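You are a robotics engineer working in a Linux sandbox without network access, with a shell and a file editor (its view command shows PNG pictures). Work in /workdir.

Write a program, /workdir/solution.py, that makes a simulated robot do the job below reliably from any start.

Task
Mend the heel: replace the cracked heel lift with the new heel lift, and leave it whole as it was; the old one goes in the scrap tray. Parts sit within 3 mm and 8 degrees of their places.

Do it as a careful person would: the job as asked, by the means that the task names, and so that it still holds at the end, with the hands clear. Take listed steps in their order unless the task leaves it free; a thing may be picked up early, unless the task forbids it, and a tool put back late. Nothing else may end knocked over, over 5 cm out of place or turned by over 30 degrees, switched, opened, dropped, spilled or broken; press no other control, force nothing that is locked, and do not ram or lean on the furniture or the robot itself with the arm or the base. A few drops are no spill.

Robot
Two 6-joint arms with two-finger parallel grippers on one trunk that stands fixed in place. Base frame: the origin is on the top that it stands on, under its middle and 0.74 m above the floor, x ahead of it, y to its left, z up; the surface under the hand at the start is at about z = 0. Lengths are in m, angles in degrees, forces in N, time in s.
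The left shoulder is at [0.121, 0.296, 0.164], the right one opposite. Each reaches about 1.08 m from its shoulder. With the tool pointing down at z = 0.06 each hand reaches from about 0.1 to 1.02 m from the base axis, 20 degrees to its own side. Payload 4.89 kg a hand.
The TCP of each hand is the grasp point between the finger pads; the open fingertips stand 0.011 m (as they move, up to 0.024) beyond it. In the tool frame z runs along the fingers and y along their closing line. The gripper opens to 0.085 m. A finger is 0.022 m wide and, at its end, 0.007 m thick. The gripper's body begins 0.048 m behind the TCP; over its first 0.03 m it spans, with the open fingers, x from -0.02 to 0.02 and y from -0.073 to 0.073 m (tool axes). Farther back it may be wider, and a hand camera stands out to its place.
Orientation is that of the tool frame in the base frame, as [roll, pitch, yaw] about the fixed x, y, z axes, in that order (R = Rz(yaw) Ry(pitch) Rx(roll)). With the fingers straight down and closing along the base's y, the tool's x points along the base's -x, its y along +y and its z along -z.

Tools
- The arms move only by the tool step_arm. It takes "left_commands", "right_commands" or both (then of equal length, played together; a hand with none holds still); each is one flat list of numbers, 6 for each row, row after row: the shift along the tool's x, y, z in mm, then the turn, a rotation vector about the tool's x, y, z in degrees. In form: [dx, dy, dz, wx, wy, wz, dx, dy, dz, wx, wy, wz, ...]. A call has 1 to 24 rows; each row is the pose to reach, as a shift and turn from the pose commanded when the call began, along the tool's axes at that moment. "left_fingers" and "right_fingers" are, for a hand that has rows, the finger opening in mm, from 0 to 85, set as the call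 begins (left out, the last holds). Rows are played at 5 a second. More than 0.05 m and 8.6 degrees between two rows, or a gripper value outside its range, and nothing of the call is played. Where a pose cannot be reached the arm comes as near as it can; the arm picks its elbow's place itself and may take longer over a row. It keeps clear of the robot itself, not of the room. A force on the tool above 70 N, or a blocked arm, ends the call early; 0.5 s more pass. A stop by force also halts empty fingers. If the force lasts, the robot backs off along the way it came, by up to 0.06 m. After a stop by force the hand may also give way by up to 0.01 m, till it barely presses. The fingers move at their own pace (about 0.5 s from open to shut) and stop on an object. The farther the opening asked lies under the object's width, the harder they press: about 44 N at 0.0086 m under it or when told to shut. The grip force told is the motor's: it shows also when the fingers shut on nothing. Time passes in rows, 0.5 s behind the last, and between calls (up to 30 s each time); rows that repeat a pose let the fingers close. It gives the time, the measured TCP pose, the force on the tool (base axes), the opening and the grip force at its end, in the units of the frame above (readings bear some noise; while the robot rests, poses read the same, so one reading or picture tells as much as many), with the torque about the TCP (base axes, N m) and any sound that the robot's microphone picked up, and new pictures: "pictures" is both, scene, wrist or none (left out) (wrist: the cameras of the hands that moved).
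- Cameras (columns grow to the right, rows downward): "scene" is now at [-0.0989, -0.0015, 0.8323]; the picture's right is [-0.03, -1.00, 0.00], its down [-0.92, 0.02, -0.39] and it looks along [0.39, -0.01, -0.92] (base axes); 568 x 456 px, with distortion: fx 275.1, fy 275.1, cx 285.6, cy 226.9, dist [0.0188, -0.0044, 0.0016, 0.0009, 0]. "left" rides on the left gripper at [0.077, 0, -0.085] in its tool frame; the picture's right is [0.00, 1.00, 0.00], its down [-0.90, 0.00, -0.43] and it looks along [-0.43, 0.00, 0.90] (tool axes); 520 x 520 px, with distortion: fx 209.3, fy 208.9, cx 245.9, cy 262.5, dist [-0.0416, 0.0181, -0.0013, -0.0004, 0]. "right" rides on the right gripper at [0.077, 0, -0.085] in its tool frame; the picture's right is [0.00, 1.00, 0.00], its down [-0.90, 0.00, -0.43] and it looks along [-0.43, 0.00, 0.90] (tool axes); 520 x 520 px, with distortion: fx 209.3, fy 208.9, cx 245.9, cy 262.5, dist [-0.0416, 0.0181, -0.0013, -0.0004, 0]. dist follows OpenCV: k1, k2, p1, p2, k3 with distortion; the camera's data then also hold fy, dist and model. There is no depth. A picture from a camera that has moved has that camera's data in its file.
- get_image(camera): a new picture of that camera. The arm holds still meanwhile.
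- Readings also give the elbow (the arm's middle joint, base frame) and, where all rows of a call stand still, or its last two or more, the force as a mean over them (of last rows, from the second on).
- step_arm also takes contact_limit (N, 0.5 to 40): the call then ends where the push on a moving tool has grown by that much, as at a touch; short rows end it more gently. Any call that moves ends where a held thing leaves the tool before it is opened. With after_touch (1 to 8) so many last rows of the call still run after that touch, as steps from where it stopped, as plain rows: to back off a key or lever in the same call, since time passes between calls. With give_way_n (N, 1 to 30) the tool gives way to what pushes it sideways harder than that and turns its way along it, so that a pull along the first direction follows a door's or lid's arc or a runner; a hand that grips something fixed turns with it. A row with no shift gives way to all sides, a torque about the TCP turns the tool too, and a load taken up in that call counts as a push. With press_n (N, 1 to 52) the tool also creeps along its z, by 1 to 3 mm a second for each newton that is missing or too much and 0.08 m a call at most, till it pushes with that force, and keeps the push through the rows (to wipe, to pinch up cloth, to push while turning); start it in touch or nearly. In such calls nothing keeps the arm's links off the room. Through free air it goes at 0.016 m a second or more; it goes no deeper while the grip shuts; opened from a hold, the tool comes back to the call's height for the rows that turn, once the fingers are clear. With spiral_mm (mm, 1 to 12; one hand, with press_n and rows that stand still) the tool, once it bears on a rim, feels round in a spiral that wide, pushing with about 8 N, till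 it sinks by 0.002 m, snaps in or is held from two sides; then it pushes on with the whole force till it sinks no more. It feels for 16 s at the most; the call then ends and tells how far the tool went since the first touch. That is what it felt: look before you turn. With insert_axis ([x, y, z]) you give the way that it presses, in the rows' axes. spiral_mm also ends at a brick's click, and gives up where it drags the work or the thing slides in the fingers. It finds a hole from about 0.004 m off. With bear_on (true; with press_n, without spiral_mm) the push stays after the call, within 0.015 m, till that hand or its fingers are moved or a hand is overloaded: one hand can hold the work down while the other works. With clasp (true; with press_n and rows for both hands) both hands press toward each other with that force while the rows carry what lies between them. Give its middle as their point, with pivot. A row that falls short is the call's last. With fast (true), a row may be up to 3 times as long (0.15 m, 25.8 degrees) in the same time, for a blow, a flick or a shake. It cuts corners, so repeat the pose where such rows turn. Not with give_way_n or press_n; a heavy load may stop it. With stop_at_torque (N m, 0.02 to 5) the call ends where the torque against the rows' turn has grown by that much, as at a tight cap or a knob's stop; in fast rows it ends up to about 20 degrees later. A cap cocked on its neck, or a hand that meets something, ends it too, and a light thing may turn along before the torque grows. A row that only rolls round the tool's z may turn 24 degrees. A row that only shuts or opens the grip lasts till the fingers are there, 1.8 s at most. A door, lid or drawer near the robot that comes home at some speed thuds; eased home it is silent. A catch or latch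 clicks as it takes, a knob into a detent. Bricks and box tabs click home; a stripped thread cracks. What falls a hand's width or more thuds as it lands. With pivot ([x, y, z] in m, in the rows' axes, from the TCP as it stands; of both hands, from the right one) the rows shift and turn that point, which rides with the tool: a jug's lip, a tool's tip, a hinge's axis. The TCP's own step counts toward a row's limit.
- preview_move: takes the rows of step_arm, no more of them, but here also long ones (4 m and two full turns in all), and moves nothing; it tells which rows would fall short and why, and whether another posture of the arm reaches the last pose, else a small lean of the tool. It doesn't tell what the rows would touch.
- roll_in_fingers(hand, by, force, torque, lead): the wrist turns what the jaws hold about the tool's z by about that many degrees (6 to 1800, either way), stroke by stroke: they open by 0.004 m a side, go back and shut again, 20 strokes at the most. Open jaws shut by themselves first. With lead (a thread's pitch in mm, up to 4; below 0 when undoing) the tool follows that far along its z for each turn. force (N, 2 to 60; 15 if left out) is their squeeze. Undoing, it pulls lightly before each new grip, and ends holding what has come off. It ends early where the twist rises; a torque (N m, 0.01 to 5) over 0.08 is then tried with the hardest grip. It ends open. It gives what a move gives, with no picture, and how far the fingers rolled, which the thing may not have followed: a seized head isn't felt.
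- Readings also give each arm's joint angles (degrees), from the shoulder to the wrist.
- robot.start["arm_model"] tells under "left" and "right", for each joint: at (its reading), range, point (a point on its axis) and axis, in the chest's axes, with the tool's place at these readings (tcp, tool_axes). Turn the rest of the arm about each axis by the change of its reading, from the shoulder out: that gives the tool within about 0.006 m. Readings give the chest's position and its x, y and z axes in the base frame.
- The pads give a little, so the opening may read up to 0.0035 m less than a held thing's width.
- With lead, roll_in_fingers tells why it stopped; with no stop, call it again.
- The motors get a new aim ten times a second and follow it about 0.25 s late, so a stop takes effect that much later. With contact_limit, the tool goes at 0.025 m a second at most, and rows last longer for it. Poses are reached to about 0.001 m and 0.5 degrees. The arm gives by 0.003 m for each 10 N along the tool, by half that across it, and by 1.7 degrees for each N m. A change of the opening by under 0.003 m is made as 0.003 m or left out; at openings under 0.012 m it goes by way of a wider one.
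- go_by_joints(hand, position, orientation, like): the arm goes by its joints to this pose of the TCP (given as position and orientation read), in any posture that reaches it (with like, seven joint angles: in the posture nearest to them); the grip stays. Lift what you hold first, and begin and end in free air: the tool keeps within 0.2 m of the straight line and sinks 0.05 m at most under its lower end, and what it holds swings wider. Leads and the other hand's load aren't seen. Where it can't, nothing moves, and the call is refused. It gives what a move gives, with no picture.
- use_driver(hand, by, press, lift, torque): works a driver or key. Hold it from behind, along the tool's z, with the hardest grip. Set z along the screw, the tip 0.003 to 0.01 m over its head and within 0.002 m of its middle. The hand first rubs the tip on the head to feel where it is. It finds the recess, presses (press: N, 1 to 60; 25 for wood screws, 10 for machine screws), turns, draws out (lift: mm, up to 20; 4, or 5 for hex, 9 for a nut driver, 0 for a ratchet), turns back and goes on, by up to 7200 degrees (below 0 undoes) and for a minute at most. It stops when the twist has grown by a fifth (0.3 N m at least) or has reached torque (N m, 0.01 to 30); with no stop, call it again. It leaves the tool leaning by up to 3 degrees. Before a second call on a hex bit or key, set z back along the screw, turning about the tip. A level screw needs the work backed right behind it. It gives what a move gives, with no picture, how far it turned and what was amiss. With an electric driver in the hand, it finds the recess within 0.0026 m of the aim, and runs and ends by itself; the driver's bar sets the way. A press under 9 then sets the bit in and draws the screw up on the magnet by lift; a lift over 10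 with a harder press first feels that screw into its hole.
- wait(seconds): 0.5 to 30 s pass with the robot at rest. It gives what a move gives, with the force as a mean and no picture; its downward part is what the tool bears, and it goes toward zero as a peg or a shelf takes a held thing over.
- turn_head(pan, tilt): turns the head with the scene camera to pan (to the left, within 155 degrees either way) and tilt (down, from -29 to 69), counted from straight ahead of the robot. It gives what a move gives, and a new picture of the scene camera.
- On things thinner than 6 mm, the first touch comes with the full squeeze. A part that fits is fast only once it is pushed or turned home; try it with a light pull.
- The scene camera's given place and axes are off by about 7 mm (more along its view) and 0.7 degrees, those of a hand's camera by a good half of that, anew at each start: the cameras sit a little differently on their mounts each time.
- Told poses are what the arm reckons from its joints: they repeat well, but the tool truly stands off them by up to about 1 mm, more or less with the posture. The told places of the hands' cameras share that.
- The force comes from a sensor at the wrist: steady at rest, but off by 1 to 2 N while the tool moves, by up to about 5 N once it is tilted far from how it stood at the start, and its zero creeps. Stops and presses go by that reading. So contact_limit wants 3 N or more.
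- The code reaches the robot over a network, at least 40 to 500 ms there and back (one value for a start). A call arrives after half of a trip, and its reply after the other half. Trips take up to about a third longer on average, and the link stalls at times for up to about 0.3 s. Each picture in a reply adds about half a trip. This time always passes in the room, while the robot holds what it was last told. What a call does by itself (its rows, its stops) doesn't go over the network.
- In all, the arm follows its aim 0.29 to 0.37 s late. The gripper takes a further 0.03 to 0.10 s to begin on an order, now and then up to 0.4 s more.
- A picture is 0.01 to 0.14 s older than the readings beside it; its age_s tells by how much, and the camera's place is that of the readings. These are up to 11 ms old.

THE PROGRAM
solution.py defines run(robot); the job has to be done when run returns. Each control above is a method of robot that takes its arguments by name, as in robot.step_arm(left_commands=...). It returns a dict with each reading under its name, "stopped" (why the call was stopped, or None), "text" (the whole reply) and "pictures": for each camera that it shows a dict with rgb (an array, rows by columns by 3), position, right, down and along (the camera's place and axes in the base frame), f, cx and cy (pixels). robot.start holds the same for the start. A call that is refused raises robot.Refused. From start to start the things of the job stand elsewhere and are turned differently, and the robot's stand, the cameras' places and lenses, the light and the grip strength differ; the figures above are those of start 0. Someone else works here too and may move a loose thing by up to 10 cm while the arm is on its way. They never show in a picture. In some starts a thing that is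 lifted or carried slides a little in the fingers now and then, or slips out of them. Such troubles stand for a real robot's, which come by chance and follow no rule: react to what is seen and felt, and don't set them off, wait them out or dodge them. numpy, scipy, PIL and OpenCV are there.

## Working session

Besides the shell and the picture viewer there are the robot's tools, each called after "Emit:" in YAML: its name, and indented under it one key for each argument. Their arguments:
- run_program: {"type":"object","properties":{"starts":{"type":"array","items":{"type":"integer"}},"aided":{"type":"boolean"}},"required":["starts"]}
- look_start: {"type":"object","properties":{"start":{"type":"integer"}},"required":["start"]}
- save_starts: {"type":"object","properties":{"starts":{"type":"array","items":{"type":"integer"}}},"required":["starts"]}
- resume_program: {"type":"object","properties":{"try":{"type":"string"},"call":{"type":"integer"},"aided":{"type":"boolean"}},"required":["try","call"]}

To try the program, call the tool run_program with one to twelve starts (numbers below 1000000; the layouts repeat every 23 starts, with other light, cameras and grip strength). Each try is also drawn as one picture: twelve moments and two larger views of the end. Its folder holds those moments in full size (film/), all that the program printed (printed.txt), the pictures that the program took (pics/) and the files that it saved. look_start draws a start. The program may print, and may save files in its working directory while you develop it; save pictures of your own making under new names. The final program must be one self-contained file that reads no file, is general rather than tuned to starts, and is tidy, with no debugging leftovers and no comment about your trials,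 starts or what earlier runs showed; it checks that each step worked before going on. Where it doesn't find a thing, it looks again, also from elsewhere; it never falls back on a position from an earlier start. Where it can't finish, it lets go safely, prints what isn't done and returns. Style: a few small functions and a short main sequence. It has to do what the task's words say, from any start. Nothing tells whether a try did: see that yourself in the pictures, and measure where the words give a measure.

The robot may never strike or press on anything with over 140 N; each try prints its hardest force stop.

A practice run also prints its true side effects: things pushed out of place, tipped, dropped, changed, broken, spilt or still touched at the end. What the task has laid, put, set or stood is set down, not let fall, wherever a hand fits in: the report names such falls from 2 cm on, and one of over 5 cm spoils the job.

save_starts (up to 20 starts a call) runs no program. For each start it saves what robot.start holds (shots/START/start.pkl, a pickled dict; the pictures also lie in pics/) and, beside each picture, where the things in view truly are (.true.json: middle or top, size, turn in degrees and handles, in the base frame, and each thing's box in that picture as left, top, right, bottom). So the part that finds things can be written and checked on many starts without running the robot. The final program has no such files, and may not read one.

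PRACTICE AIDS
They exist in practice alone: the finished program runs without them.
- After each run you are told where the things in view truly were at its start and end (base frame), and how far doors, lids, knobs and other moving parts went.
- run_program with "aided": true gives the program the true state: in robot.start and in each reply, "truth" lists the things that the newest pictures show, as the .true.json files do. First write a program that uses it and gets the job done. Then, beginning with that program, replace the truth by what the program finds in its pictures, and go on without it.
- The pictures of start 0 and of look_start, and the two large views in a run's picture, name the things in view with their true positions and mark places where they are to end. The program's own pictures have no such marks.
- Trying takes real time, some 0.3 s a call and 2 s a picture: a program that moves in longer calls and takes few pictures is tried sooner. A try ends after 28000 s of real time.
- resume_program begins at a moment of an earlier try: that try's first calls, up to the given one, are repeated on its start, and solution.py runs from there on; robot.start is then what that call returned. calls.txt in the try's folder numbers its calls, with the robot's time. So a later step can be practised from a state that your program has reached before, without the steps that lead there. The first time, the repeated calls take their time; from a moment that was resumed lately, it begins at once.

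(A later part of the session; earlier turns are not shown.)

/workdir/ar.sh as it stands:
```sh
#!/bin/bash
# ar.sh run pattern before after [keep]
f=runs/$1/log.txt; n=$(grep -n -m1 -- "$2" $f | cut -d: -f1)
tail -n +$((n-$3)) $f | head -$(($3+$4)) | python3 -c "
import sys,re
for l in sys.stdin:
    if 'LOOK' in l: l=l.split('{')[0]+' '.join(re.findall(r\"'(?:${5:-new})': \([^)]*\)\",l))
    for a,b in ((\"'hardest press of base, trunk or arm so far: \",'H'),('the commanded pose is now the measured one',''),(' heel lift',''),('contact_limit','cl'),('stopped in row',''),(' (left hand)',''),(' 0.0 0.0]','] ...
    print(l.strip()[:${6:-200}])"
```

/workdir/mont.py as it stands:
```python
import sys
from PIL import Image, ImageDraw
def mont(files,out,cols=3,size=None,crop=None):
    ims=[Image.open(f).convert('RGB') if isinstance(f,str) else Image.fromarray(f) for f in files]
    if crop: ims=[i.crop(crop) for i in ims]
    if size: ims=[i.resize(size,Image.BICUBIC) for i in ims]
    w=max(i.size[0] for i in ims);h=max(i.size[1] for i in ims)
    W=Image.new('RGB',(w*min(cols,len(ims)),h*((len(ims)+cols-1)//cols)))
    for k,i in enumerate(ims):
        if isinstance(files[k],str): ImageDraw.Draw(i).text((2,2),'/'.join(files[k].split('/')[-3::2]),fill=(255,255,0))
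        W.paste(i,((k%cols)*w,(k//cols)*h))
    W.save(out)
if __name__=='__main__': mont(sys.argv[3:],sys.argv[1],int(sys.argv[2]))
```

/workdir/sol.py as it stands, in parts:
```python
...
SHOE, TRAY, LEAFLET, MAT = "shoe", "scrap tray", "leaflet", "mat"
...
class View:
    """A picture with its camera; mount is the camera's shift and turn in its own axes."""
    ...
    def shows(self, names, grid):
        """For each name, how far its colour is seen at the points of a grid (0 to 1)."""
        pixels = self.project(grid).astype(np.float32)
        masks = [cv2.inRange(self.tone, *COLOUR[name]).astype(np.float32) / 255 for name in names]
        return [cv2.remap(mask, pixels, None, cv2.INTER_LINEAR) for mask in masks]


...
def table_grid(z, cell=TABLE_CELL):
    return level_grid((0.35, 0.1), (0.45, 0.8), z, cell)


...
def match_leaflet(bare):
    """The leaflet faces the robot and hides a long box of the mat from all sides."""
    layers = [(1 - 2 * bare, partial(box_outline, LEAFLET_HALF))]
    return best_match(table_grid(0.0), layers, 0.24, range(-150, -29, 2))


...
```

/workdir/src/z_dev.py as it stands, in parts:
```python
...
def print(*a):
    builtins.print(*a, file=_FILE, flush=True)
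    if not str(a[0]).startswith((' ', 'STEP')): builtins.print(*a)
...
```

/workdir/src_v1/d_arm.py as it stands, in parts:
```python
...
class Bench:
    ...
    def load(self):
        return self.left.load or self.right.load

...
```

Emit:
run_program:
  starts: [23,24,25,26,27,28,29,30,31,32,33,34]
  aided: true

```text
start 23: the program ran to its end; ended at 336 s after 170 calls; force stops 0; side effects: none; picture: runs/017_start23/film.png
truly, at the start (base frame, m): new heel lift middle [0.112, -0.116, 0.005], turned -7.0 degrees; medium heel lift middle [0.23, 0.21, 0.15], turned -90.0 degrees; narrow heel lift middle [0.23, 0.21, 0.16], turned -90.0 degrees; rubber heel tip middle [0.23, 0.21, 0.17], turned -90.0 degrees; cracked heel lift middle [0.23, 0.21, 0.14], turned -90.0 degrees; heel scrap top [0.357, -0.089, 0.004], turned 87.0 degrees; scrap tray middle [0.357, -0.089, 0.013], turned 87.0 degrees; leaflet middle [0.446, 0.301, 0.133], turned -111.0 degrees; rolled belt middle [0.63, 0.67, 0.017], turned 53.0 degrees
truly, at the end (base frame, m): new heel lift middle [0.112, -0.116, 0.005], turned -7.0 degrees; medium heel lift middle [0.225, -0.174, 0.005], turned -90.0 degrees; narrow heel lift middle [0.325, 0.499, 0.005], turned -90.0 degrees; rubber heel tip middle [0.051, 0.15, 0.005], turned -150.0 degrees; cracked heel lift middle [0.245, 0.156, 0.146], turned -118.0 degrees; heel scrap top [0.357, -0.089, 0.004], turned 87.0 degrees; leaflet middle [0.446, 0.301, 0.133], turned -111.0 degrees; scrap tray middle [0.357, -0.089, 0.013], turned 87.0 degrees
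lay the cracked heel lift in the scrap tray: the cracked heel lift has left the fingers
lay the cracked heel lift in the scrap tray: the cracked heel lift is not seen
lay the cracked heel lift in the scrap tray: the cracked heel lift is not seen
lay the cracked heel lift in the scrap tray: the cracked heel lift is not seen
lay the cracked heel lift in the scrap tray: the cracked heel lift is not seen
lay the cracked heel lift in the scrap tray: the cracked heel lift is not seen
lay the cracked heel lift in the scrap tray: the cracked heel lift is not seen
Not done: lay the cracked heel lift in the scrap tray; fit the new heel lift; fit the medium heel lift; fit the narrow heel lift; fasten the rubber heel tip

start 24: the program ran to its end; ended at 412 s after 198 calls; force stops 0; side effects: none; picture: runs/017_start24/film.png
truly, at the start (base frame, m): new heel lift middle [0.184, -0.018, 0.005], turned 118.0 degrees; medium heel lift middle [0.18, 0.21, 0.15], turned -90.0 degrees; narrow heel lift middle [0.18, 0.21, 0.16], turned -90.0 degrees; rubber heel tip middle [0.18, 0.21, 0.17], turned -90.0 degrees; cracked heel lift middle [0.18, 0.21, 0.14], turned -90.0 degrees; heel scrap top [0.244, -0.146, 0.004], turned 91.0 degrees; leaflet middle [0.506, 0.204, 0.133], turned -97.0 degrees; scrap tray middle [0.244, -0.146, 0.013], turned 91.0 degrees
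truly, at the end (base frame, m): new heel lift middle [0.181, 0.21, 0.14], turned -90.0 degrees; medium heel lift middle [0.18, 0.209, 0.15], turned -90.0 degrees; narrow heel lift middle [0.18, 0.209, 0.16], turned -89.0 degrees; rubber heel tip middle [0.18, 0.21, 0.17], turned -90.0 degrees; cracked heel lift middle [0.242, -0.144, 0.009], turned -135.0 degrees; heel scrap top [0.244, -0.146, 0.004], turned 91.0 degrees; leaflet middle [0.506, 0.204, 0.133], turned -97.0 degrees
fit the medium heel lift: the fingers have not closed on the medium heel lift
The heel is mended.

start 25: the program ran to its end; ended at 411 s after 177 calls; force stops 0; side effects: none; picture: runs/017_start25/film.png
truly, at the start (base frame, m): new heel lift middle [0.25, -0.068, 0.005], turned 70.0 degrees; medium heel lift middle [0.23, 0.21, 0.15], turned -90.0 degrees; narrow heel lift middle [0.23, 0.21, 0.16], turned -90.0 degrees; rubber heel tip middle [0.23, 0.21, 0.17], turned -90.0 degrees; cracked heel lift middle [0.23, 0.21, 0.14], turned -90.0 degrees; heel scrap top [0.225, -0.212, 0.004], turned 55.0 degrees; leaflet middle [0.442, 0.263, 0.133], turned -104.0 degrees; rolled belt middle [0.63, 0.67, 0.017], turned 53.0 degrees; scrap tray middle [0.225, -0.212, 0.013], turned 55.0 degrees
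truly, at the end (base frame, m): new heel lift middle [0.23, 0.209, 0.14], turned -90.0 degrees; medium heel lift middle [0.23, 0.21, 0.15], turned -90.0 degrees; narrow heel lift middle [0.23, 0.209, 0.16], turned -90.0 degrees; rubber heel tip middle [0.23, 0.21, 0.17], turned -90.0 degrees; cracked heel lift middle [0.222, -0.212, 0.009], turned -80.0 degrees; heel scrap top [0.225, -0.212, 0.004], turned 55.0 degrees; leaflet middle [0.442, 0.263, 0.133], turned -104.0 degrees
The heel is mended.

start 26: the program ran to its end; ended at 341 s after 180 calls; force stops 0; side effects: none; picture: runs/017_start26/film.png
truly, at the start (base frame, m): new heel lift middle [0.177, -0.336, 0.005], turned -5.0 degrees; medium heel lift middle [0.23, 0.11, 0.15], turned -90.0 degrees; narrow heel lift middle [0.23, 0.11, 0.16], turned -90.0 degrees; rubber heel tip middle [0.23, 0.11, 0.17], turned -90.0 degrees; cracked heel lift middle [0.23, 0.11, 0.14], turned -90.0 degrees; heel scrap top [0.331, -0.078, 0.004], turned -70.0 degrees; polish tin lid middle [0.63, -0.38, 0.019], turned -90.0 degrees; leaflet middle [0.557, 0.107, 0.133], turned -84.0 degrees; polish tin middle [0.63, -0.38, 0.011], turned -90.0 degrees
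truly, at the end (base frame, m): new heel lift middle [0.23, 0.11, 0.14], turned -91.0 degrees; medium heel lift middle [0.23, 0.11, 0.15], turned -90.0 degrees; narrow heel lift middle [0.23, 0.11, 0.16], turned -90.0 degrees; rubber heel tip middle [0.23, 0.11, 0.17], turned -90.0 degrees; cracked heel lift middle [0.33, -0.081, 0.009], turned -137.0 degrees; heel scrap top [0.331, -0.078, 0.004], turned -70.0 degrees; leaflet middle [0.557, 0.107, 0.133], turned -84.0 degrees; scrap tray middle [0.331, -0.078, 0.013], turned -70.0 degrees
The heel is mended.

start 27: the program ran to its end; ended at 303 s after 177 calls; force stops 0; side effects: none; picture: runs/017_start27/film.png
truly, at the start (base frame, m): new heel lift middle [0.191, -0.023, 0.005], turned -105.0 degrees; medium heel lift middle [0.23, 0.21, 0.15], turned -90.0 degrees; narrow heel lift middle [0.23, 0.21, 0.16], turned -90.0 degrees; rubber heel tip middle [0.23, 0.21, 0.17], turned -90.0 degrees; cracked heel lift middle [0.23, 0.21, 0.14], turned -90.0 degrees; heel scrap top [0.206, -0.188, 0.004], turned -95.0 degrees; rolled belt middle [0.63, 0.67, 0.017], turned 53.0 degrees; leaflet middle [0.574, 0.31, 0.133], turned -86.0 degrees
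truly, at the end (base frame, m): new heel lift middle [0.23, 0.21, 0.14], turned -90.0 degrees; medium heel lift middle [0.23, 0.209, 0.15], turned -90.0 degrees; narrow heel lift middle [0.23, 0.21, 0.16], turned -90.0 degrees; rubber heel tip middle [0.23, 0.21, 0.17], turned -90.0 degrees; cracked heel lift middle [0.202, -0.187, 0.009], turned -140.0 degrees; heel scrap top [0.206, -0.188, 0.004], turned -95.0 degrees; leaflet middle [0.574, 0.31, 0.133], turned -86.0 degrees
set the medium heel lift aside: the medium heel lift has left the fingers
The heel is mended.

start 28: the program ran to its end; ended at 371 s after 188 calls; force stops 0; side effects: none; picture: runs/017_start28/film.png
truly, at the start (base frame, m): new heel lift middle [0.154, -0.035, 0.005], turned -69.0 degrees; medium heel lift middle [0.28, 0.21, 0.15], turned -90.0 degrees; narrow heel lift middle [0.28, 0.21, 0.16], turned -90.0 degrees; rubber heel tip middle [0.28, 0.21, 0.17], turned -90.0 degrees; cracked heel lift middle [0.28, 0.21, 0.14], turned -90.0 degrees; heel scrap top [0.339, -0.164, 0.004], turned -57.0 degrees; leaflet middle [0.49, 0.204, 0.133], turned -111.0 degrees; polish tin lid middle [0.68, -0.28, 0.019], turned -90.0 degrees; scrap tray middle [0.339, -0.164, 0.013], turned -57.0 degrees; polish tin middle [0.68, -0.28, 0.011], turned -90.0 degrees
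truly, at the end (base frame, m): new heel lift middle [0.28, 0.209, 0.14], turned -91.0 degrees; medium heel lift middle [0.28, 0.21, 0.15], turned -91.0 degrees; narrow heel lift middle [0.28, 0.209, 0.16], turned -91.0 degrees; rubber heel tip middle [0.28, 0.21, 0.17], turned -90.0 degrees; cracked heel lift middle [0.337, -0.164, 0.009], turned 80.0 degrees; heel scrap top [0.339, -0.164, 0.004], turned -57.0 degrees; leaflet middle [0.49, 0.204, 0.133], turned -111.0 degrees
The heel is mended.

start 29: the program ran to its end; ended at 367 s after 185 calls; force stops 0; side effects: none; picture: runs/017_start29/film.png
truly, at the start (base frame, m): new heel lift middle [0.112, 0.002, 0.005], turned 82.0 degrees; medium heel lift middle [0.18, 0.21, 0.15], turned -90.0 degrees; narrow heel lift middle [0.18, 0.21, 0.16], turned -90.0 degrees; rubber heel tip middle [0.18, 0.21, 0.17], turned -90.0 degrees; cracked heel lift middle [0.18, 0.21, 0.14], turned -90.0 degrees; heel scrap top [0.24, -0.198, 0.004], turned -101.0 degrees; leaflet middle [0.518, 0.299, 0.133], turned -92.0 degrees
truly, at the end (base frame, m): new heel lift middle [0.18, 0.209, 0.14], turned -91.0 degrees; medium heel lift middle [0.18, 0.209, 0.15], turned -90.0 degrees; narrow heel lift middle [0.18, 0.21, 0.16], turned -90.0 degrees; rubber heel tip middle [0.18, 0.21, 0.17], turned -90.0 degrees; cracked heel lift middle [0.237, -0.199, 0.009], turned -145.0 degrees; heel scrap top [0.24, -0.198, 0.004], turned -101.0 degrees; leaflet middle [0.518, 0.299, 0.133], turned -92.0 degrees
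The heel is mended.

start 30: the program ran to its end; ended at 516 s after 235 calls; force stops 0; side effects: none; picture: runs/017_start30/film.png
truly, at the start (base frame, m): new heel lift middle [0.161, -0.228, 0.005], turned -162.0 degrees; medium heel lift middle [0.23, 0.16, 0.15], turned -90.0 degrees; narrow heel lift middle [0.23, 0.16, 0.16], turned -90.0 degrees; rubber heel tip middle [0.23, 0.16, 0.17], turned -90.0 degrees; cracked heel lift middle [0.23, 0.16, 0.14], turned -90.0 degrees; heel scrap top [0.268, -0.1, 0.004], turned -75.0 degrees; leaflet middle [0.554, 0.126, 0.133], turned -105.0 degrees; scrap tray middle [0.268, -0.1, 0.013], turned -75.0 degrees; polish tin lid middle [0.63, -0.33, 0.019], turned -90.0 degrees
truly, at the end (base frame, m): new heel lift middle [0.23, 0.16, 0.14], turned -90.0 degrees; medium heel lift middle [0.23, 0.159, 0.15], turned -90.0 degrees; narrow heel lift middle [0.183, 0.191, 0.009], turned 123.0 degrees; rubber heel tip middle [0.326, 0.25, 0.005], turned -90.0 degrees; cracked heel lift middle [0.271, -0.118, 0.009], turned 60.0 degrees; heel scrap top [0.268, -0.1, 0.004], turned -75.0 degrees; leaflet middle [0.554, 0.126, 0.133], turned -105.0 degrees
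set the narrow heel lift aside: the narrow heel lift has left the fingers
fit the narrow heel lift: the fingers have not closed on the narrow heel lift
fit the narrow heel lift: the narrow heel lift has left the fingers
fit the narrow heel lift: the narrow heel lift is not felt
fit the narrow heel lift: the narrow heel lift is not felt
fit the narrow heel lift: the narrow heel lift is not felt
fit the narrow heel lift: the narrow heel lift is not felt
fit the narrow heel lift: the narrow heel lift is not felt
Not done: fit the narrow heel lift; fasten the rubber heel tip

start 31: the program ran to its end; ended at 320 s after 179 calls; force stops 0; side effects: none; picture: runs/017_start31/film.png
truly, at the start (base frame, m): new heel lift middle [0.137, -0.049, 0.005], turned -130.0 degrees; medium heel lift middle [0.28, 0.16, 0.15], turned -90.0 degrees; narrow heel lift middle [0.28, 0.16, 0.16], turned -90.0 degrees; rubber heel tip middle [0.28, 0.16, 0.17], turned -90.0 degrees; cracked heel lift middle [0.28, 0.16, 0.14], turned -90.0 degrees; heel scrap top [0.333, -0.097, 0.004], turned -87.0 degrees; scrap tray middle [0.333, -0.097, 0.013], turned -87.0 degrees; leaflet middle [0.593, 0.07, 0.133], turned -105.0 degrees
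truly, at the end (base frame, m): new heel lift middle [0.28, 0.159, 0.14], turned -91.0 degrees; medium heel lift middle [0.28, 0.16, 0.15], turned -90.0 degrees; narrow heel lift middle [0.28, 0.159, 0.16], turned -91.0 degrees; rubber heel tip middle [0.28, 0.16, 0.17], turned -90.0 degrees; cracked heel lift middle [0.334, -0.096, 0.009], turned -175.0 degrees; heel scrap top [0.333, -0.097, 0.004], turned -87.0 degrees; leaflet middle [0.593, 0.07, 0.133], turned -105.0 degrees
The heel is mended.

start 32: the program ran to its end; ended at 330 s after 180 calls; force stops 0; side effects: none; picture: runs/017_start32/film.png
truly, at the start (base frame, m): new heel lift middle [0.112, -0.073, 0.005], turned 145.0 degrees; medium heel lift middle [0.28, 0.16, 0.15], turned -90.0 degrees; narrow heel lift middle [0.28, 0.16, 0.16], turned -90.0 degrees; rubber heel tip middle [0.28, 0.16, 0.17], turned -90.0 degrees; cracked heel lift middle [0.28, 0.16, 0.14], turned -90.0 degrees; heel scrap top [0.293, -0.16, 0.004], turned 116.0 degrees; leaflet middle [0.55, 0.243, 0.133], turned -69.0 degrees; scrap tray middle [0.293, -0.16, 0.013], turned 116.0 degrees
truly, at the end (base frame, m): new heel lift middle [0.28, 0.159, 0.14], turned -91.0 degrees; medium heel lift middle [0.28, 0.159, 0.15], turned -90.0 degrees; narrow heel lift middle [0.28, 0.16, 0.16], turned -90.0 degrees; rubber heel tip middle [0.28, 0.16, 0.17], turned -90.0 degrees; cracked heel lift middle [0.294, -0.158, 0.009], turned -110.0 degrees; heel scrap top [0.293, -0.16, 0.004], turned 116.0 degrees; leaflet middle [0.55, 0.243, 0.133], turned -69.0 degrees
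The heel is mended.

start 33: the program ran to its end; ended at 352 s after 187 calls; force stops 0; side effects: none; picture: runs/017_start33/film.png
truly, at the start (base frame, m): new heel lift middle [0.166, -0.029, 0.005], turned 39.0 degrees; medium heel lift middle [0.23, 0.16, 0.15], turned -90.0 degrees; narrow heel lift middle [0.23, 0.16, 0.16], turned -90.0 degrees; rubber heel tip middle [0.23, 0.16, 0.17], turned -90.0 degrees; cracked heel lift middle [0.23, 0.16, 0.14], turned -90.0 degrees; heel scrap top [0.323, -0.214, 0.004], turned -166.0 degrees; leaflet middle [0.554, 0.278, 0.133], turned -82.0 degrees; rolled belt middle [0.63, 0.62, 0.017], turned 53.0 degrees
truly, at the end (base frame, m): new heel lift middle [0.23, 0.16, 0.14], turned -91.0 degrees; medium heel lift middle [0.23, 0.16, 0.15], turned -90.0 degrees; narrow heel lift middle [0.23, 0.16, 0.16], turned -91.0 degrees; rubber heel tip middle [0.23, 0.16, 0.17], turned -91.0 degrees; cracked heel lift middle [0.322, -0.216, 0.009], turned -97.0 degrees; heel scrap top [0.323, -0.214, 0.004], turned -166.0 degrees; leaflet middle [0.554, 0.278, 0.133], turned -82.0 degrees
The heel is mended.

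start 34: the program ran to its end; ended at 340 s after 181 calls; force stops 0; side effects: none; picture: runs/017_start34/film.png
truly, at the start (base frame, m): new heel lift middle [0.335, -0.097, 0.005], turned -15.0 degrees; medium heel lift middle [0.23, 0.01, 0.15], turned -90.0 degrees; narrow heel lift middle [0.23, 0.01, 0.16], turned -90.0 degrees; rubber heel tip middle [0.23, 0.01, 0.17], turned -90.0 degrees; cracked heel lift middle [0.23, 0.01, 0.14], turned -90.0 degrees; heel scrap top [0.258, -0.25, 0.004], turned -168.0 degrees; leaflet middle [0.506, -0.043, 0.133], turned -88.0 degrees; polish tin lid middle [0.63, -0.48, 0.019], turned -90.0 degrees; polish tin middle [0.63, -0.48, 0.011], turned -90.0 degrees; scrap tray middle [0.258, -0.25, 0.013], turned -168.0 degrees
truly, at the end (base frame, m): new heel lift middle [0.23, 0.009, 0.14], turned -90.0 degrees; medium heel lift middle [0.23, 0.01, 0.15], turned -90.0 degrees; narrow heel lift middle [0.23, 0.009, 0.16], turned -90.0 degrees; rubber heel tip middle [0.23, 0.01, 0.17], turned -90.0 degrees; cracked heel lift middle [0.258, -0.251, 0.009], turned -80.0 degrees; heel scrap top [0.258, -0.25, 0.004], turned -168.0 degrees; leaflet middle [0.514, -0.038, 0.133], turned -89.0 degrees
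fit the new heel lift: the new heel lift is not borne where it should be
The heel is mended.
```

```bash
cd /workdir; ./ar.sh 017_start23 "has left" 5 8 cra 220; echo; ./ar.sh 017_start30 "has left" 4 8 nar 220;  echo; ./ar.sh 017_start30 "have not closed" 9 48 nar 220
```

```text
#74 l t=141.1 [230.2 208.2 220.0 90.0 20.2] F [0.6, 0.3, -0.5] o 0.0718
#75 l t=144.3 [229.5 208.9 160.5 89.8 20.0] F [0.7, 0.1, 0.2] o 0.0714 {cl: 8}
#76 l t=146.1 [230.1 208.8 161.2 89.9 20.0] F [2.8, -0.6, 0.9] o 0.055
#77 l t=150.9 [228.9 208.5 219.6 89.9 20.0] F [0.6, -0.6, -1.0] o 0.055  [IN [-8.  0. 20.] y0 t0]
#78 l t=152.8 [271.7 140.8 270.1 60.0 19.9] F [-0.8, -0.3, -0.9] o 0.0413  [IN [-42.  30. 117.] y2 t26,  5: the held thing left the tool; ]
lay the cracked in the scrap tray: the cracked has left the fingers
#79 l t=154.2 [271.2 140.8 239.3 60.2 -0.3] F [-0.8, 0.5, -0.3] o 0.0413
#80 LOOK 14 cra: (245, 156, 146, -118.0, 26)
sight_lying cracked -> (0.4355, [296.0 368.5 10.0 -18.0])
#81 l t=157.7 [291.9 63.5 241.0 104.9 -0.1] F [-0.2, 0.4, -0.3] o 0.0417
#82 LOOK 15 cra: (245, 156, 146, -118.0, 26)
sight_lying cracked -> (0.4491, [30.1 -2.1 10.0 224.2])
#83 l t=160.2 [240.6 22.1 240.1 104.7 0.3] F [0.1, 0.3, 0.3] o 0.0413

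#51 l t=108.1 [229.3 156.4 216.9 89.9 -0.3] F [-0.1, -1.0, -0.5] o 0.0488  [IN [-4.  0. 18.] y0 t0]
free_place G(0,0) -> [100.0 150.0 10.0 -150.1]
#52 l t=109.9 [228.9 156.7 240.6 89.9 -0.3] F [-0.1, -0.2, -0.7] o 0.0488  [IN [-4. -0. 19.] y0 t0]
#53 l t=112.8 [97.3 148.7 240.3 29.9 -0.1] F [0.1, -0.9, 0.0] o 0.0355  [IN [ 23.   6. 223.] y164 t163, heard: thud,  9: the held thing left the tool; ]
set the narrow aside: the narrow has left the fingers
#54 l t=114.2 [97.4 148.7 240.2 30.0 0.0] F [0.0, -0.6, 0.1] o 0.0355
#55 LOOK 13
sight_lying narrow -> (1.023, [68.0 137.3 20.9 9.4 -4.1 1.3])
STEP set the medium aside
choose_grip medium (G(0,0)) -> G(0,0)
#56 l t=117.2 [97.4 148.7 240.2 30.0 0.0] F [0.0, -0.9, 0.1] o 0.0686
#57 l t=120.1 [229.3 156.8 217.5 90.0 0.0] F [-0.1, -0.7, -0.1] o 0.0683

choose_grip narrow (G(0,0)) -> G(0,0)
#121 l t=269.8 [71.5 138.7 78.2 -170.5 -0.1] F [0.2, -0.2, 0.7] o 0.0651
#122 l t=271.1 [77.2 139.6 74.6 -170.0 0.4] F [0.3, -0.9, 0.6] o 0.0651
#123 LOOK 25
sight_lying narrow -> (0.9961, [74.9 139.9 18.0 9.7 0.6 -0.0])
plate_still_there narrow -> True
#124 l t=275.2 [78.6 140.9 31.8 -170.5 -0.3] F [0.6, -0.8, 0.5] o 0.0651 {cl: 8}
#125 l t=277.4 [78.6 140.0 32.6 -170.5 -0.1] F [-1.0, 0.6, 5.2] o 0.0347
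#126 l t=279.8 [78.6 140.0 32.7 -170.5 -0.2] F [-0.2, -0.3, -0.1] o 0.0647
fit the narrow: the fingers have not closed on the narrow
#127 l t=282.7 [77.4 141.1 74.2 -170.5 -0.2] F [0.2, -0.8, -0.3] o 0.0647 {cl: 25}
#128 l t=284.8 [75.0 139.2 239.1 -170.5 0.1] F [-0.1, -0.2, 0.1] o 0.0647
#129 LOOK 26
sight_lying narrow -> (0.916, [69.0 135.5 10.0 10.8])
choose_grip narrow (G(0,0)) -> G(0,0)
#130 l t=287.1 [74.7 139.4 240.2 -170.5 0.0] F [0.3, -0.3, -0.1] o 0.0647
#131 l t=289.2 [71.9 135.5 67.1 -169.1 0.3] F [0.3, -0.7, 0.1] o 0.0647
#132 LOOK 27
sight_lying narrow -> (0.8983, [69.4 135.1 14.1 9.6 -10.5 -0.2])
plate_still_there narrow -> True
#133 l t=293.2 [72.6 135.6 27.4 -170.1 0.2] F [0.4, -0.6, 0.7] o 0.0647 {cl: 8}
#134 l t=295.3 [72.8 135.5 27.7 -170.1 -0.2] F [0.4, -1.5, 1.3] o 0.0488
#135 l t=297.4 [72.2 136.1 70.8 -170.6 0.2] F [0.6, -0.5, -1.0] o 0.0488  [IN [-1. -0. 23.] y-0 t180]
#136 l t=300.9 [156.6 177.7 247.1 -85.3 -0.1] F [0.4, -0.8, -0.2] o 0.0347  [IN [  9.  26. 236.] y22 t166, heard: thud,  13: the held thing left the tool; ]
fit the narrow: the narrow has left the fingers
#137 l t=302.2 [156.4 177.8 239.5 -85.5 0.0] F [-0.1, -0.3, 0.1] o 0.0347
#138 LOOK 28 nar: (183, 191, 9, 123.0, 170)
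sight_lying narrow -> (0.9673, [181.7 191.5 22.0 122.2 -2.9 0.4])
choose_grip narrow (G(0,0)) -> None
plan_drag narrow -> ([158.7 192.6 49.4 30.0 -30.0], .) (1.6s)
#139 l t=306.7 [156.5 177.7 239.7 -85.4 0.0] F [0.3, 0.0, 0.1] o 0.0148
#140 l t=311.4 [141.5 182.4 84.5 30.1 -30.1] F [0.3, -1.3, 0.9] o 0.0148
#141 LOOK 29 nar: (183, 191, 9, 123.0, 170)
sight_lying narrow -> (0.8854, [174.1 187.4 19.6 123.4 9.7 -0.1])
plate_still_there narrow -> False
choose_grip narrow (G(0,0)) -> None
plan_drag narrow -> ([164.6 168.1 48.5 15.0 -30.0], .) (1.4s)
#142 l t=315.4 [141.4 182.4 84.5 30.1 -30.0] F [0.2, -1.3, 1.1] o 0.0148
#143 l t=317.1 [144.6 163.4 83.4 15.1 -29.9] F [0.4, -0.9, 1.3] o 0.0148
#144 LOOK 30 nar: (183, 191, 9, 123.0, 170)
sight_lying narrow -> (0.8632, [174.0 188.0 19.4 123.2 9.6 -0.2])
plate_still_there narrow -> True
#145 l t=321.0 [165.3 167.8 54.2 15.2 -29.9] F [0.1, -1.8, 0.7] o 0.0148 {cl: 8}
#146 l t=323.6 [165.2 167.8 42.0 15.1 -30.2] F [0.1, -1.9, 0.9] o 0.0148 {cl: 4}
fit the narrow: the narrow is not felt
#147 l t=326.7 [144.6 163.5 83.3 15.1 -30.2] F [-0.3, -2.2, 0.2] o 0.0148 {cl: 25}
#148 l t=328.2 [116.0 156.3 135.5 14.6 -30.0] F [0.8, -1.6, 0.5] o 0.0148
#149 l t=330.3 [174.4 187.3 240.0 15.2 0.1] F [0.3, -0.1, -1.0] o 0.0148
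#150 LOOK 31 nar: (183, 191, 9, 123.0, 170)
sight_lying narrow -> (0.8956, [185.1 190.6 10.0 126.4])
choose_grip narrow (G(0,0)) -> None
plan_drag narrow -> ([179.6 204.0 35.1 30.0 -45.0], .) (1.2s)
#151 l t=334.0 [174.4 187.3 239.9 15.2 0.1] F [0.3, 0.0, -0.9] o 0.0148
#152 l t=337.1 [155.4 189.0 89.9 30.3 -45.0] F [0.8, -2.5, 1.4] o 0.0148
#153 l t=338.4 [154.8 190.4 63.5 29.8 -44.9] F [0.2, -2.6, 1.1] o 0.0148
#154 LOOK 32 nar: (183, 191, 9, 123.0, 170)
sight_lying narrow -> (0.7074, [190.9 198.8 14.1 125.1 8.8 10.0])
```

```bash
cd /workdir && ./ar.sh 017_start24 "have not closed" 10 16 med 220; echo; grep -m1 match_leaflet runs/017_start34/log.txt; ./ar.sh 017_start34 "STEP fit the new" 0 30 new 220; grep -h "snap" runs/017*/log.txt | cut -c1-130
```

```text
choose_grip medium (G(0,0)) -> G(0,0)
#116 l t=243.9 [180.0 207.2 216.7 89.9 0.1] F [0.3, -0.3, -0.7] o 0.0683
#117 l t=246.7 [22.1 148.2 239.9 30.4 -0.3] F [0.5, 0.1, -0.3] o 0.0683
#118 l t=248.6 [22.2 147.7 66.6 30.0 0.2] F [0.1, 0.0, 0.4] o 0.0683
#119 LOOK 20 med: (27, 150, 5, -150.0, 0)
sight_lying medium -> (1.041, [26.8 149.9 10.0 -150.0])
plate_still_there medium -> True
#120 l t=252.1 [24.5 148.6 22.9 30.0 0.2] F [0.1, 0.0, 0.4] o 0.0683 {cl: 8}
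#121 l t=254.1 [24.5 148.7 22.9 30.0 0.2] F [0.0, -0.1, 0.3] o 0.0384
#122 l t=256.0 [24.5 148.7 22.9 30.0 0.2] F [0.0, -0.1, 0.4] o 0.0683
fit the medium: the fingers have not closed on the medium
#123 l t=258.7 [23.3 148.0 66.8 30.0 -0.1] F [-0.1, -0.1, -0.2] o 0.0683 {cl: 25}
#124 l t=260.6 [26.7 150.3 240.2 30.1 -0.0] F [-0.1, -0.2, -0.8] o 0.0683
#125 LOOK 21 med: (89, 201, 5, -149.0, 0)
sight_lying medium -> (0.9557, [89.6 200.8 10.0 -148.3])
choose_grip medium (G(0,0)) -> G(180,30)
#126 l t=262.8 [27.1 150.3 240.3 30.1 0.0] F [-0.4, 0.0, -0.5] o 0.0683
#127 l t=268.5 [64.2 183.3 331.6 -134.5 27.5] F [-0.2, 0.0, -1.9] o 0.0683
#128 l t=270.1 [66.3 187.0 340.5 -148.2 30.2] F [0.0, -0.1, -2.2] o 0.0683
#129 l t=273.0 [66.7 186.6 63.8 -148.5 29.9] F [-0.2, 0.1, -1.6] o 0.0683
#130 LOOK 22 med: (89, 201, 5, -149.0, 0)
sight_lying medium -> (1.063, [90.4 202.1 10.0 -150.0])
plate_still_there medium -> True
#131 l t=276.5 [84.5 197.9 25.8 -150.0 30.1] F [-0.2, -0.2, -1.8] o 0.0683 {cl: 8}
#132 l t=278.4 [84.4 197.9 25.9 -150.0 30.1] F [-0.4, 0.2, -1.0] o 0.0517
#133 l t=280.4 [66.5 188.8 63.7 -150.1 29.9] F [0.2, 0.1, -2.6] o 0.0517  [IN [-5.  1. 21.] y-180 t0]

   match_leaflet  -> (0.5494, [14.0 -556.0 0.0 -106.0 0.0 0.0]) 
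STEP fit the new
#89 l t=169.1 [331.0 -249.7 240.4 99.9 -10.1] F [-0.2, 0.1, -0.9] o 0.0657
#90 l t=170.5 [344.2 -174.9 239.4 99.8 0.0] F [-0.3, -0.2, -0.3] o 0.0657
#91 LOOK 16 new: (335, -97, 5, -15.0, 0)
sight_lying new -> (1.034, [335.0 -98.4 10.0 -15.3])
choose_grip new (G(0,0)) -> G(0,-15)
#92 l t=172.4 [344.3 -175.1 239.5 99.8 -0.1] F [-0.8, -0.3, 0.1] o 0.0716
#93 l t=177.7 [459.4 -99.9 240.2 -47.8 -7.8] F [-0.7, -0.3, 0.3] o 0.0716
#94 l t=182.9 [349.1 -102.0 67.1 -195.3 -15.0] F [-0.9, 0.0, 0.4] o 0.0716
#95 LOOK 17 new: (335, -97, 5, -15.0, 0)
sight_lying new -> (1.043, [334.1 -97.3 10.0 -15.8])
plate_still_there new -> True
#96 l t=186.0 [339.3 -99.2 23.8 -195.7 -15.0] F [-0.5, 0.2, 0.5] o 0.0716 {cl: 8}
#97 l t=187.8 [339.4 -98.9 24.6 -195.7 -15.0] F [-0.7, 0.1, 0.5] o 0.0549
#98 l t=189.7 [348.2 -101.1 66.8 -195.7 -15.0] F [-0.6, 0.3, -0.9] o 0.0549  [IN [ 0.  0. 20.] y1 t0]
free_place G(0,0) -> [350.0 0.0 10.0 -375.7]
#99 l t=191.7 [364.1 -4.3 66.2 -195.7 -15.2] F [-0.7, -0.3, 0.1] o 0.0549  [IN [-0. -0. 20.] y1 t1]
#100 l t=193.8 [356.7 -2.0 42.5 -195.7 -15.1] F [-0.5, 0.3, -0.8] o 0.0549 {cl: 5} [IN [ 0.  0. 20.] y1 t0,  7: TOUCH]
fit the new: the new is not borne where it should be
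#101 l t=195.9 [365.1 -4.3 67.8 -195.7 -15.0] F [-0.6, 0.4, -0.5] o 0.0549 {cl: 25} [IN [ 0.  0. 20.] y1 t0]
free_place G(0,0) -> [375.0 225.0 10.0 -315.7]
#102 l t=199.1 [385.9 235.9 66.3 -135.9 -14.9] F [-0.3, -0.5, -0.2] o 0.0549  [IN [ 0.  1. 20.] y-0 t0]
#103 l t=201.3 [378.4 227.6 34.3 -135.9 -15.0] F [-0.2, 0.5, 0.3] o 0.0549 {cl: 5} [IN [ 0.  0. 20.] y-0 t0]
#104 l t=203.9 [378.7 227.9 24.6 -135.5 -15.1] F [-0.4, -0.1, 1.0] o 0.0549 {cl: 4} [IN [ 1.  1. 20.] y0 t0,  10: TOUCH]
#105 l t=205.5 [378.7 227.8 24.6 -135.5 -15.1] F [-0.8, 0.1, 0.6] o 0.0657
#106 l t=207.1 [385.3 235.3 67.2 -135.9 -15.1] F [-0.8, 0.2, 0.6] o 0.0657
choose_grip new (G(0,0)) -> G(0,0)
#107 l t=208.3 [385.4 235.3 67.1 -135.9 -15.1] F [-0.7, -0.2, 0.1] o 0.0716
#108 l t=209.8 [377.6 226.9 66.8 -135.9 0.2] F [0.0, 0.5, 0.0] o 0.0716
#109 LOOK 18 new: (376, 224, 5, 45.0, 0)
   #190 l t=396.2 [180.7 210.3 199.2 90.0 -0.1] F [-4.0, 2.6, 22.6] o 0.0156 {'press_n': 22} ['heard: snap']
   #168 l t=385.5 [231.8 210.1 199.2 90.2 0.1] F [-1.3, 1.8, 21.8] o 0.0147 {'press_n': 22} ['heard: snap']
   #172 l t=326.5 [229.5 109.4 199.4 90.2 -0.1] F [-3.9, 5.5, 29.7] o 0.0156 {'press_n': 30} ['heard: snap']
   #169 l t=289.5 [230.2 210.5 199.3 90.0 -0.0] F [-5.9, 3.9, 30.3] o 0.016 {'press_n': 30} ['heard: snap']
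   #180 l t=353.9 [279.6 209.0 199.5 89.9 0.0] F [-5.5, 1.8, 21.3] o 0.0155 {'press_n': 22} ['heard: snap']
   #177 l t=350.6 [180.6 208.8 200.1 90.1 0.2] F [-6.9, 0.9, 38.4] o 0.0148 {'press_n': 38} ['heard: snap']
   #171 l t=306.2 [280.6 160.5 199.3 89.7 -0.1] F [-7.9, 6.1, 37.8] o 0.0161 {'press_n': 38} ['heard: snap']
   #172 l t=316.2 [281.9 159.5 199.9 89.8 -0.1] F [-3.1, 2.6, 21.2] o 0.0144 {'press_n': 22} ['heard: snap']
   #179 l t=337.7 [231.5 159.7 199.4 89.7 -0.2] F [-0.5, 4.0, 21.7] o 0.0152 {'press_n': 22} ['heard: snap']
   #173 l t=325.8 [229.5 9.2 199.4 90.0 -0.1] F [-3.9, 4.7, 23.3] o 0.0148 {'press_n': 22} ['heard: snap']
```

```bash
cd /workdir && cat > w4.py <<'E'
import pickle,sys,glob,json
from sol import *
from PIL import Image
np.set_printoptions(suppress=True,precision=3,linewidth=200)
def start_views(run):
    V=[]
    for c in ('scene','left','right'):
        j=json.load(open(f'runs/{run}/pics/000_{c}.json')); j['rgb']=np.array(Image.open(f'runs/{run}/pics/000_{c}.png').convert('RGB'))
        V.append(j)
    return V
if __name__=='__main__':
  ims=[]
  for run in sys.argv[1:]:
    L=pickle.load(open(f'runs/{run}/log.pkl','rb'))
    V=[View(e['pic']) for e in L[:5]]
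    bare=np.max([v.shows([MAT],table_grid(0.))[0] for v in V],0)
    print(run,match_leaflet(bare))
    ims.append(cv2.resize((255*bare[::-1,::-1]).astype(np.uint8),None,fx=1.3,fy=1.3))
  cv2.imwrite('v1.png',np.vstack([np.hstack(ims[i:i+2]) for i in range(0,len(ims),2)]))
E
python3 w4.py 017_start34 015_start11 017_start23 016_start22; grep -h match_leaflet runs/01[4-7]*/log.txt | cut -c21-70 | sort | head -8; python3 mont.py m0.png 3 runs/017_start34/pics/000_scene.png $(ls runs/017_start34/pics/*left.png | sed -n 2,6p)
```

```text
017_start34 (0.5494431853294373, array([   0.014,   -0.556,    0.   , -106.   ,    0.   ,    0.   ]))
015_start11 (0.5955440402030945, array([  0.474,  -0.048,   0.   , -88.   ,   0.   ,   0.   ]))
017_start23 (0.5261584520339966, array([   0.418,    0.316,    0.   , -112.   ,    0.   ,    0.   ]))
016_start22 (0.5527564287185669, array([   0.522,    0.248,    0.   , -106.   ,    0.   ,    0.   ]))
 (0.4868, [530.0 108.0 0.0 -84.0 0.0 0.0]) 
 (0.5018, [490.0 300.0 0.0 -92.0 0.0 0.0]) 
 (0.5021, [458.0 160.0 0.0 -100.0 0.0 0.0]) 
 (0.5139, [518.0 216.0 0.0 -100.0 0.0 0.0]) 
 (0.5169, [478.0 208.0 0.0 -98.0 0.0 0.0]) 
 (0.5262, [418.0 316.0 0.0 -112.0 0.0 0.0]) 
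 (0.5352, [530.0 268.0 0.0 -82.0 0.0 0.0]) 
 (0.5374, [522.0 232.0 0.0 -68.0 0.0 0.0]) 
```

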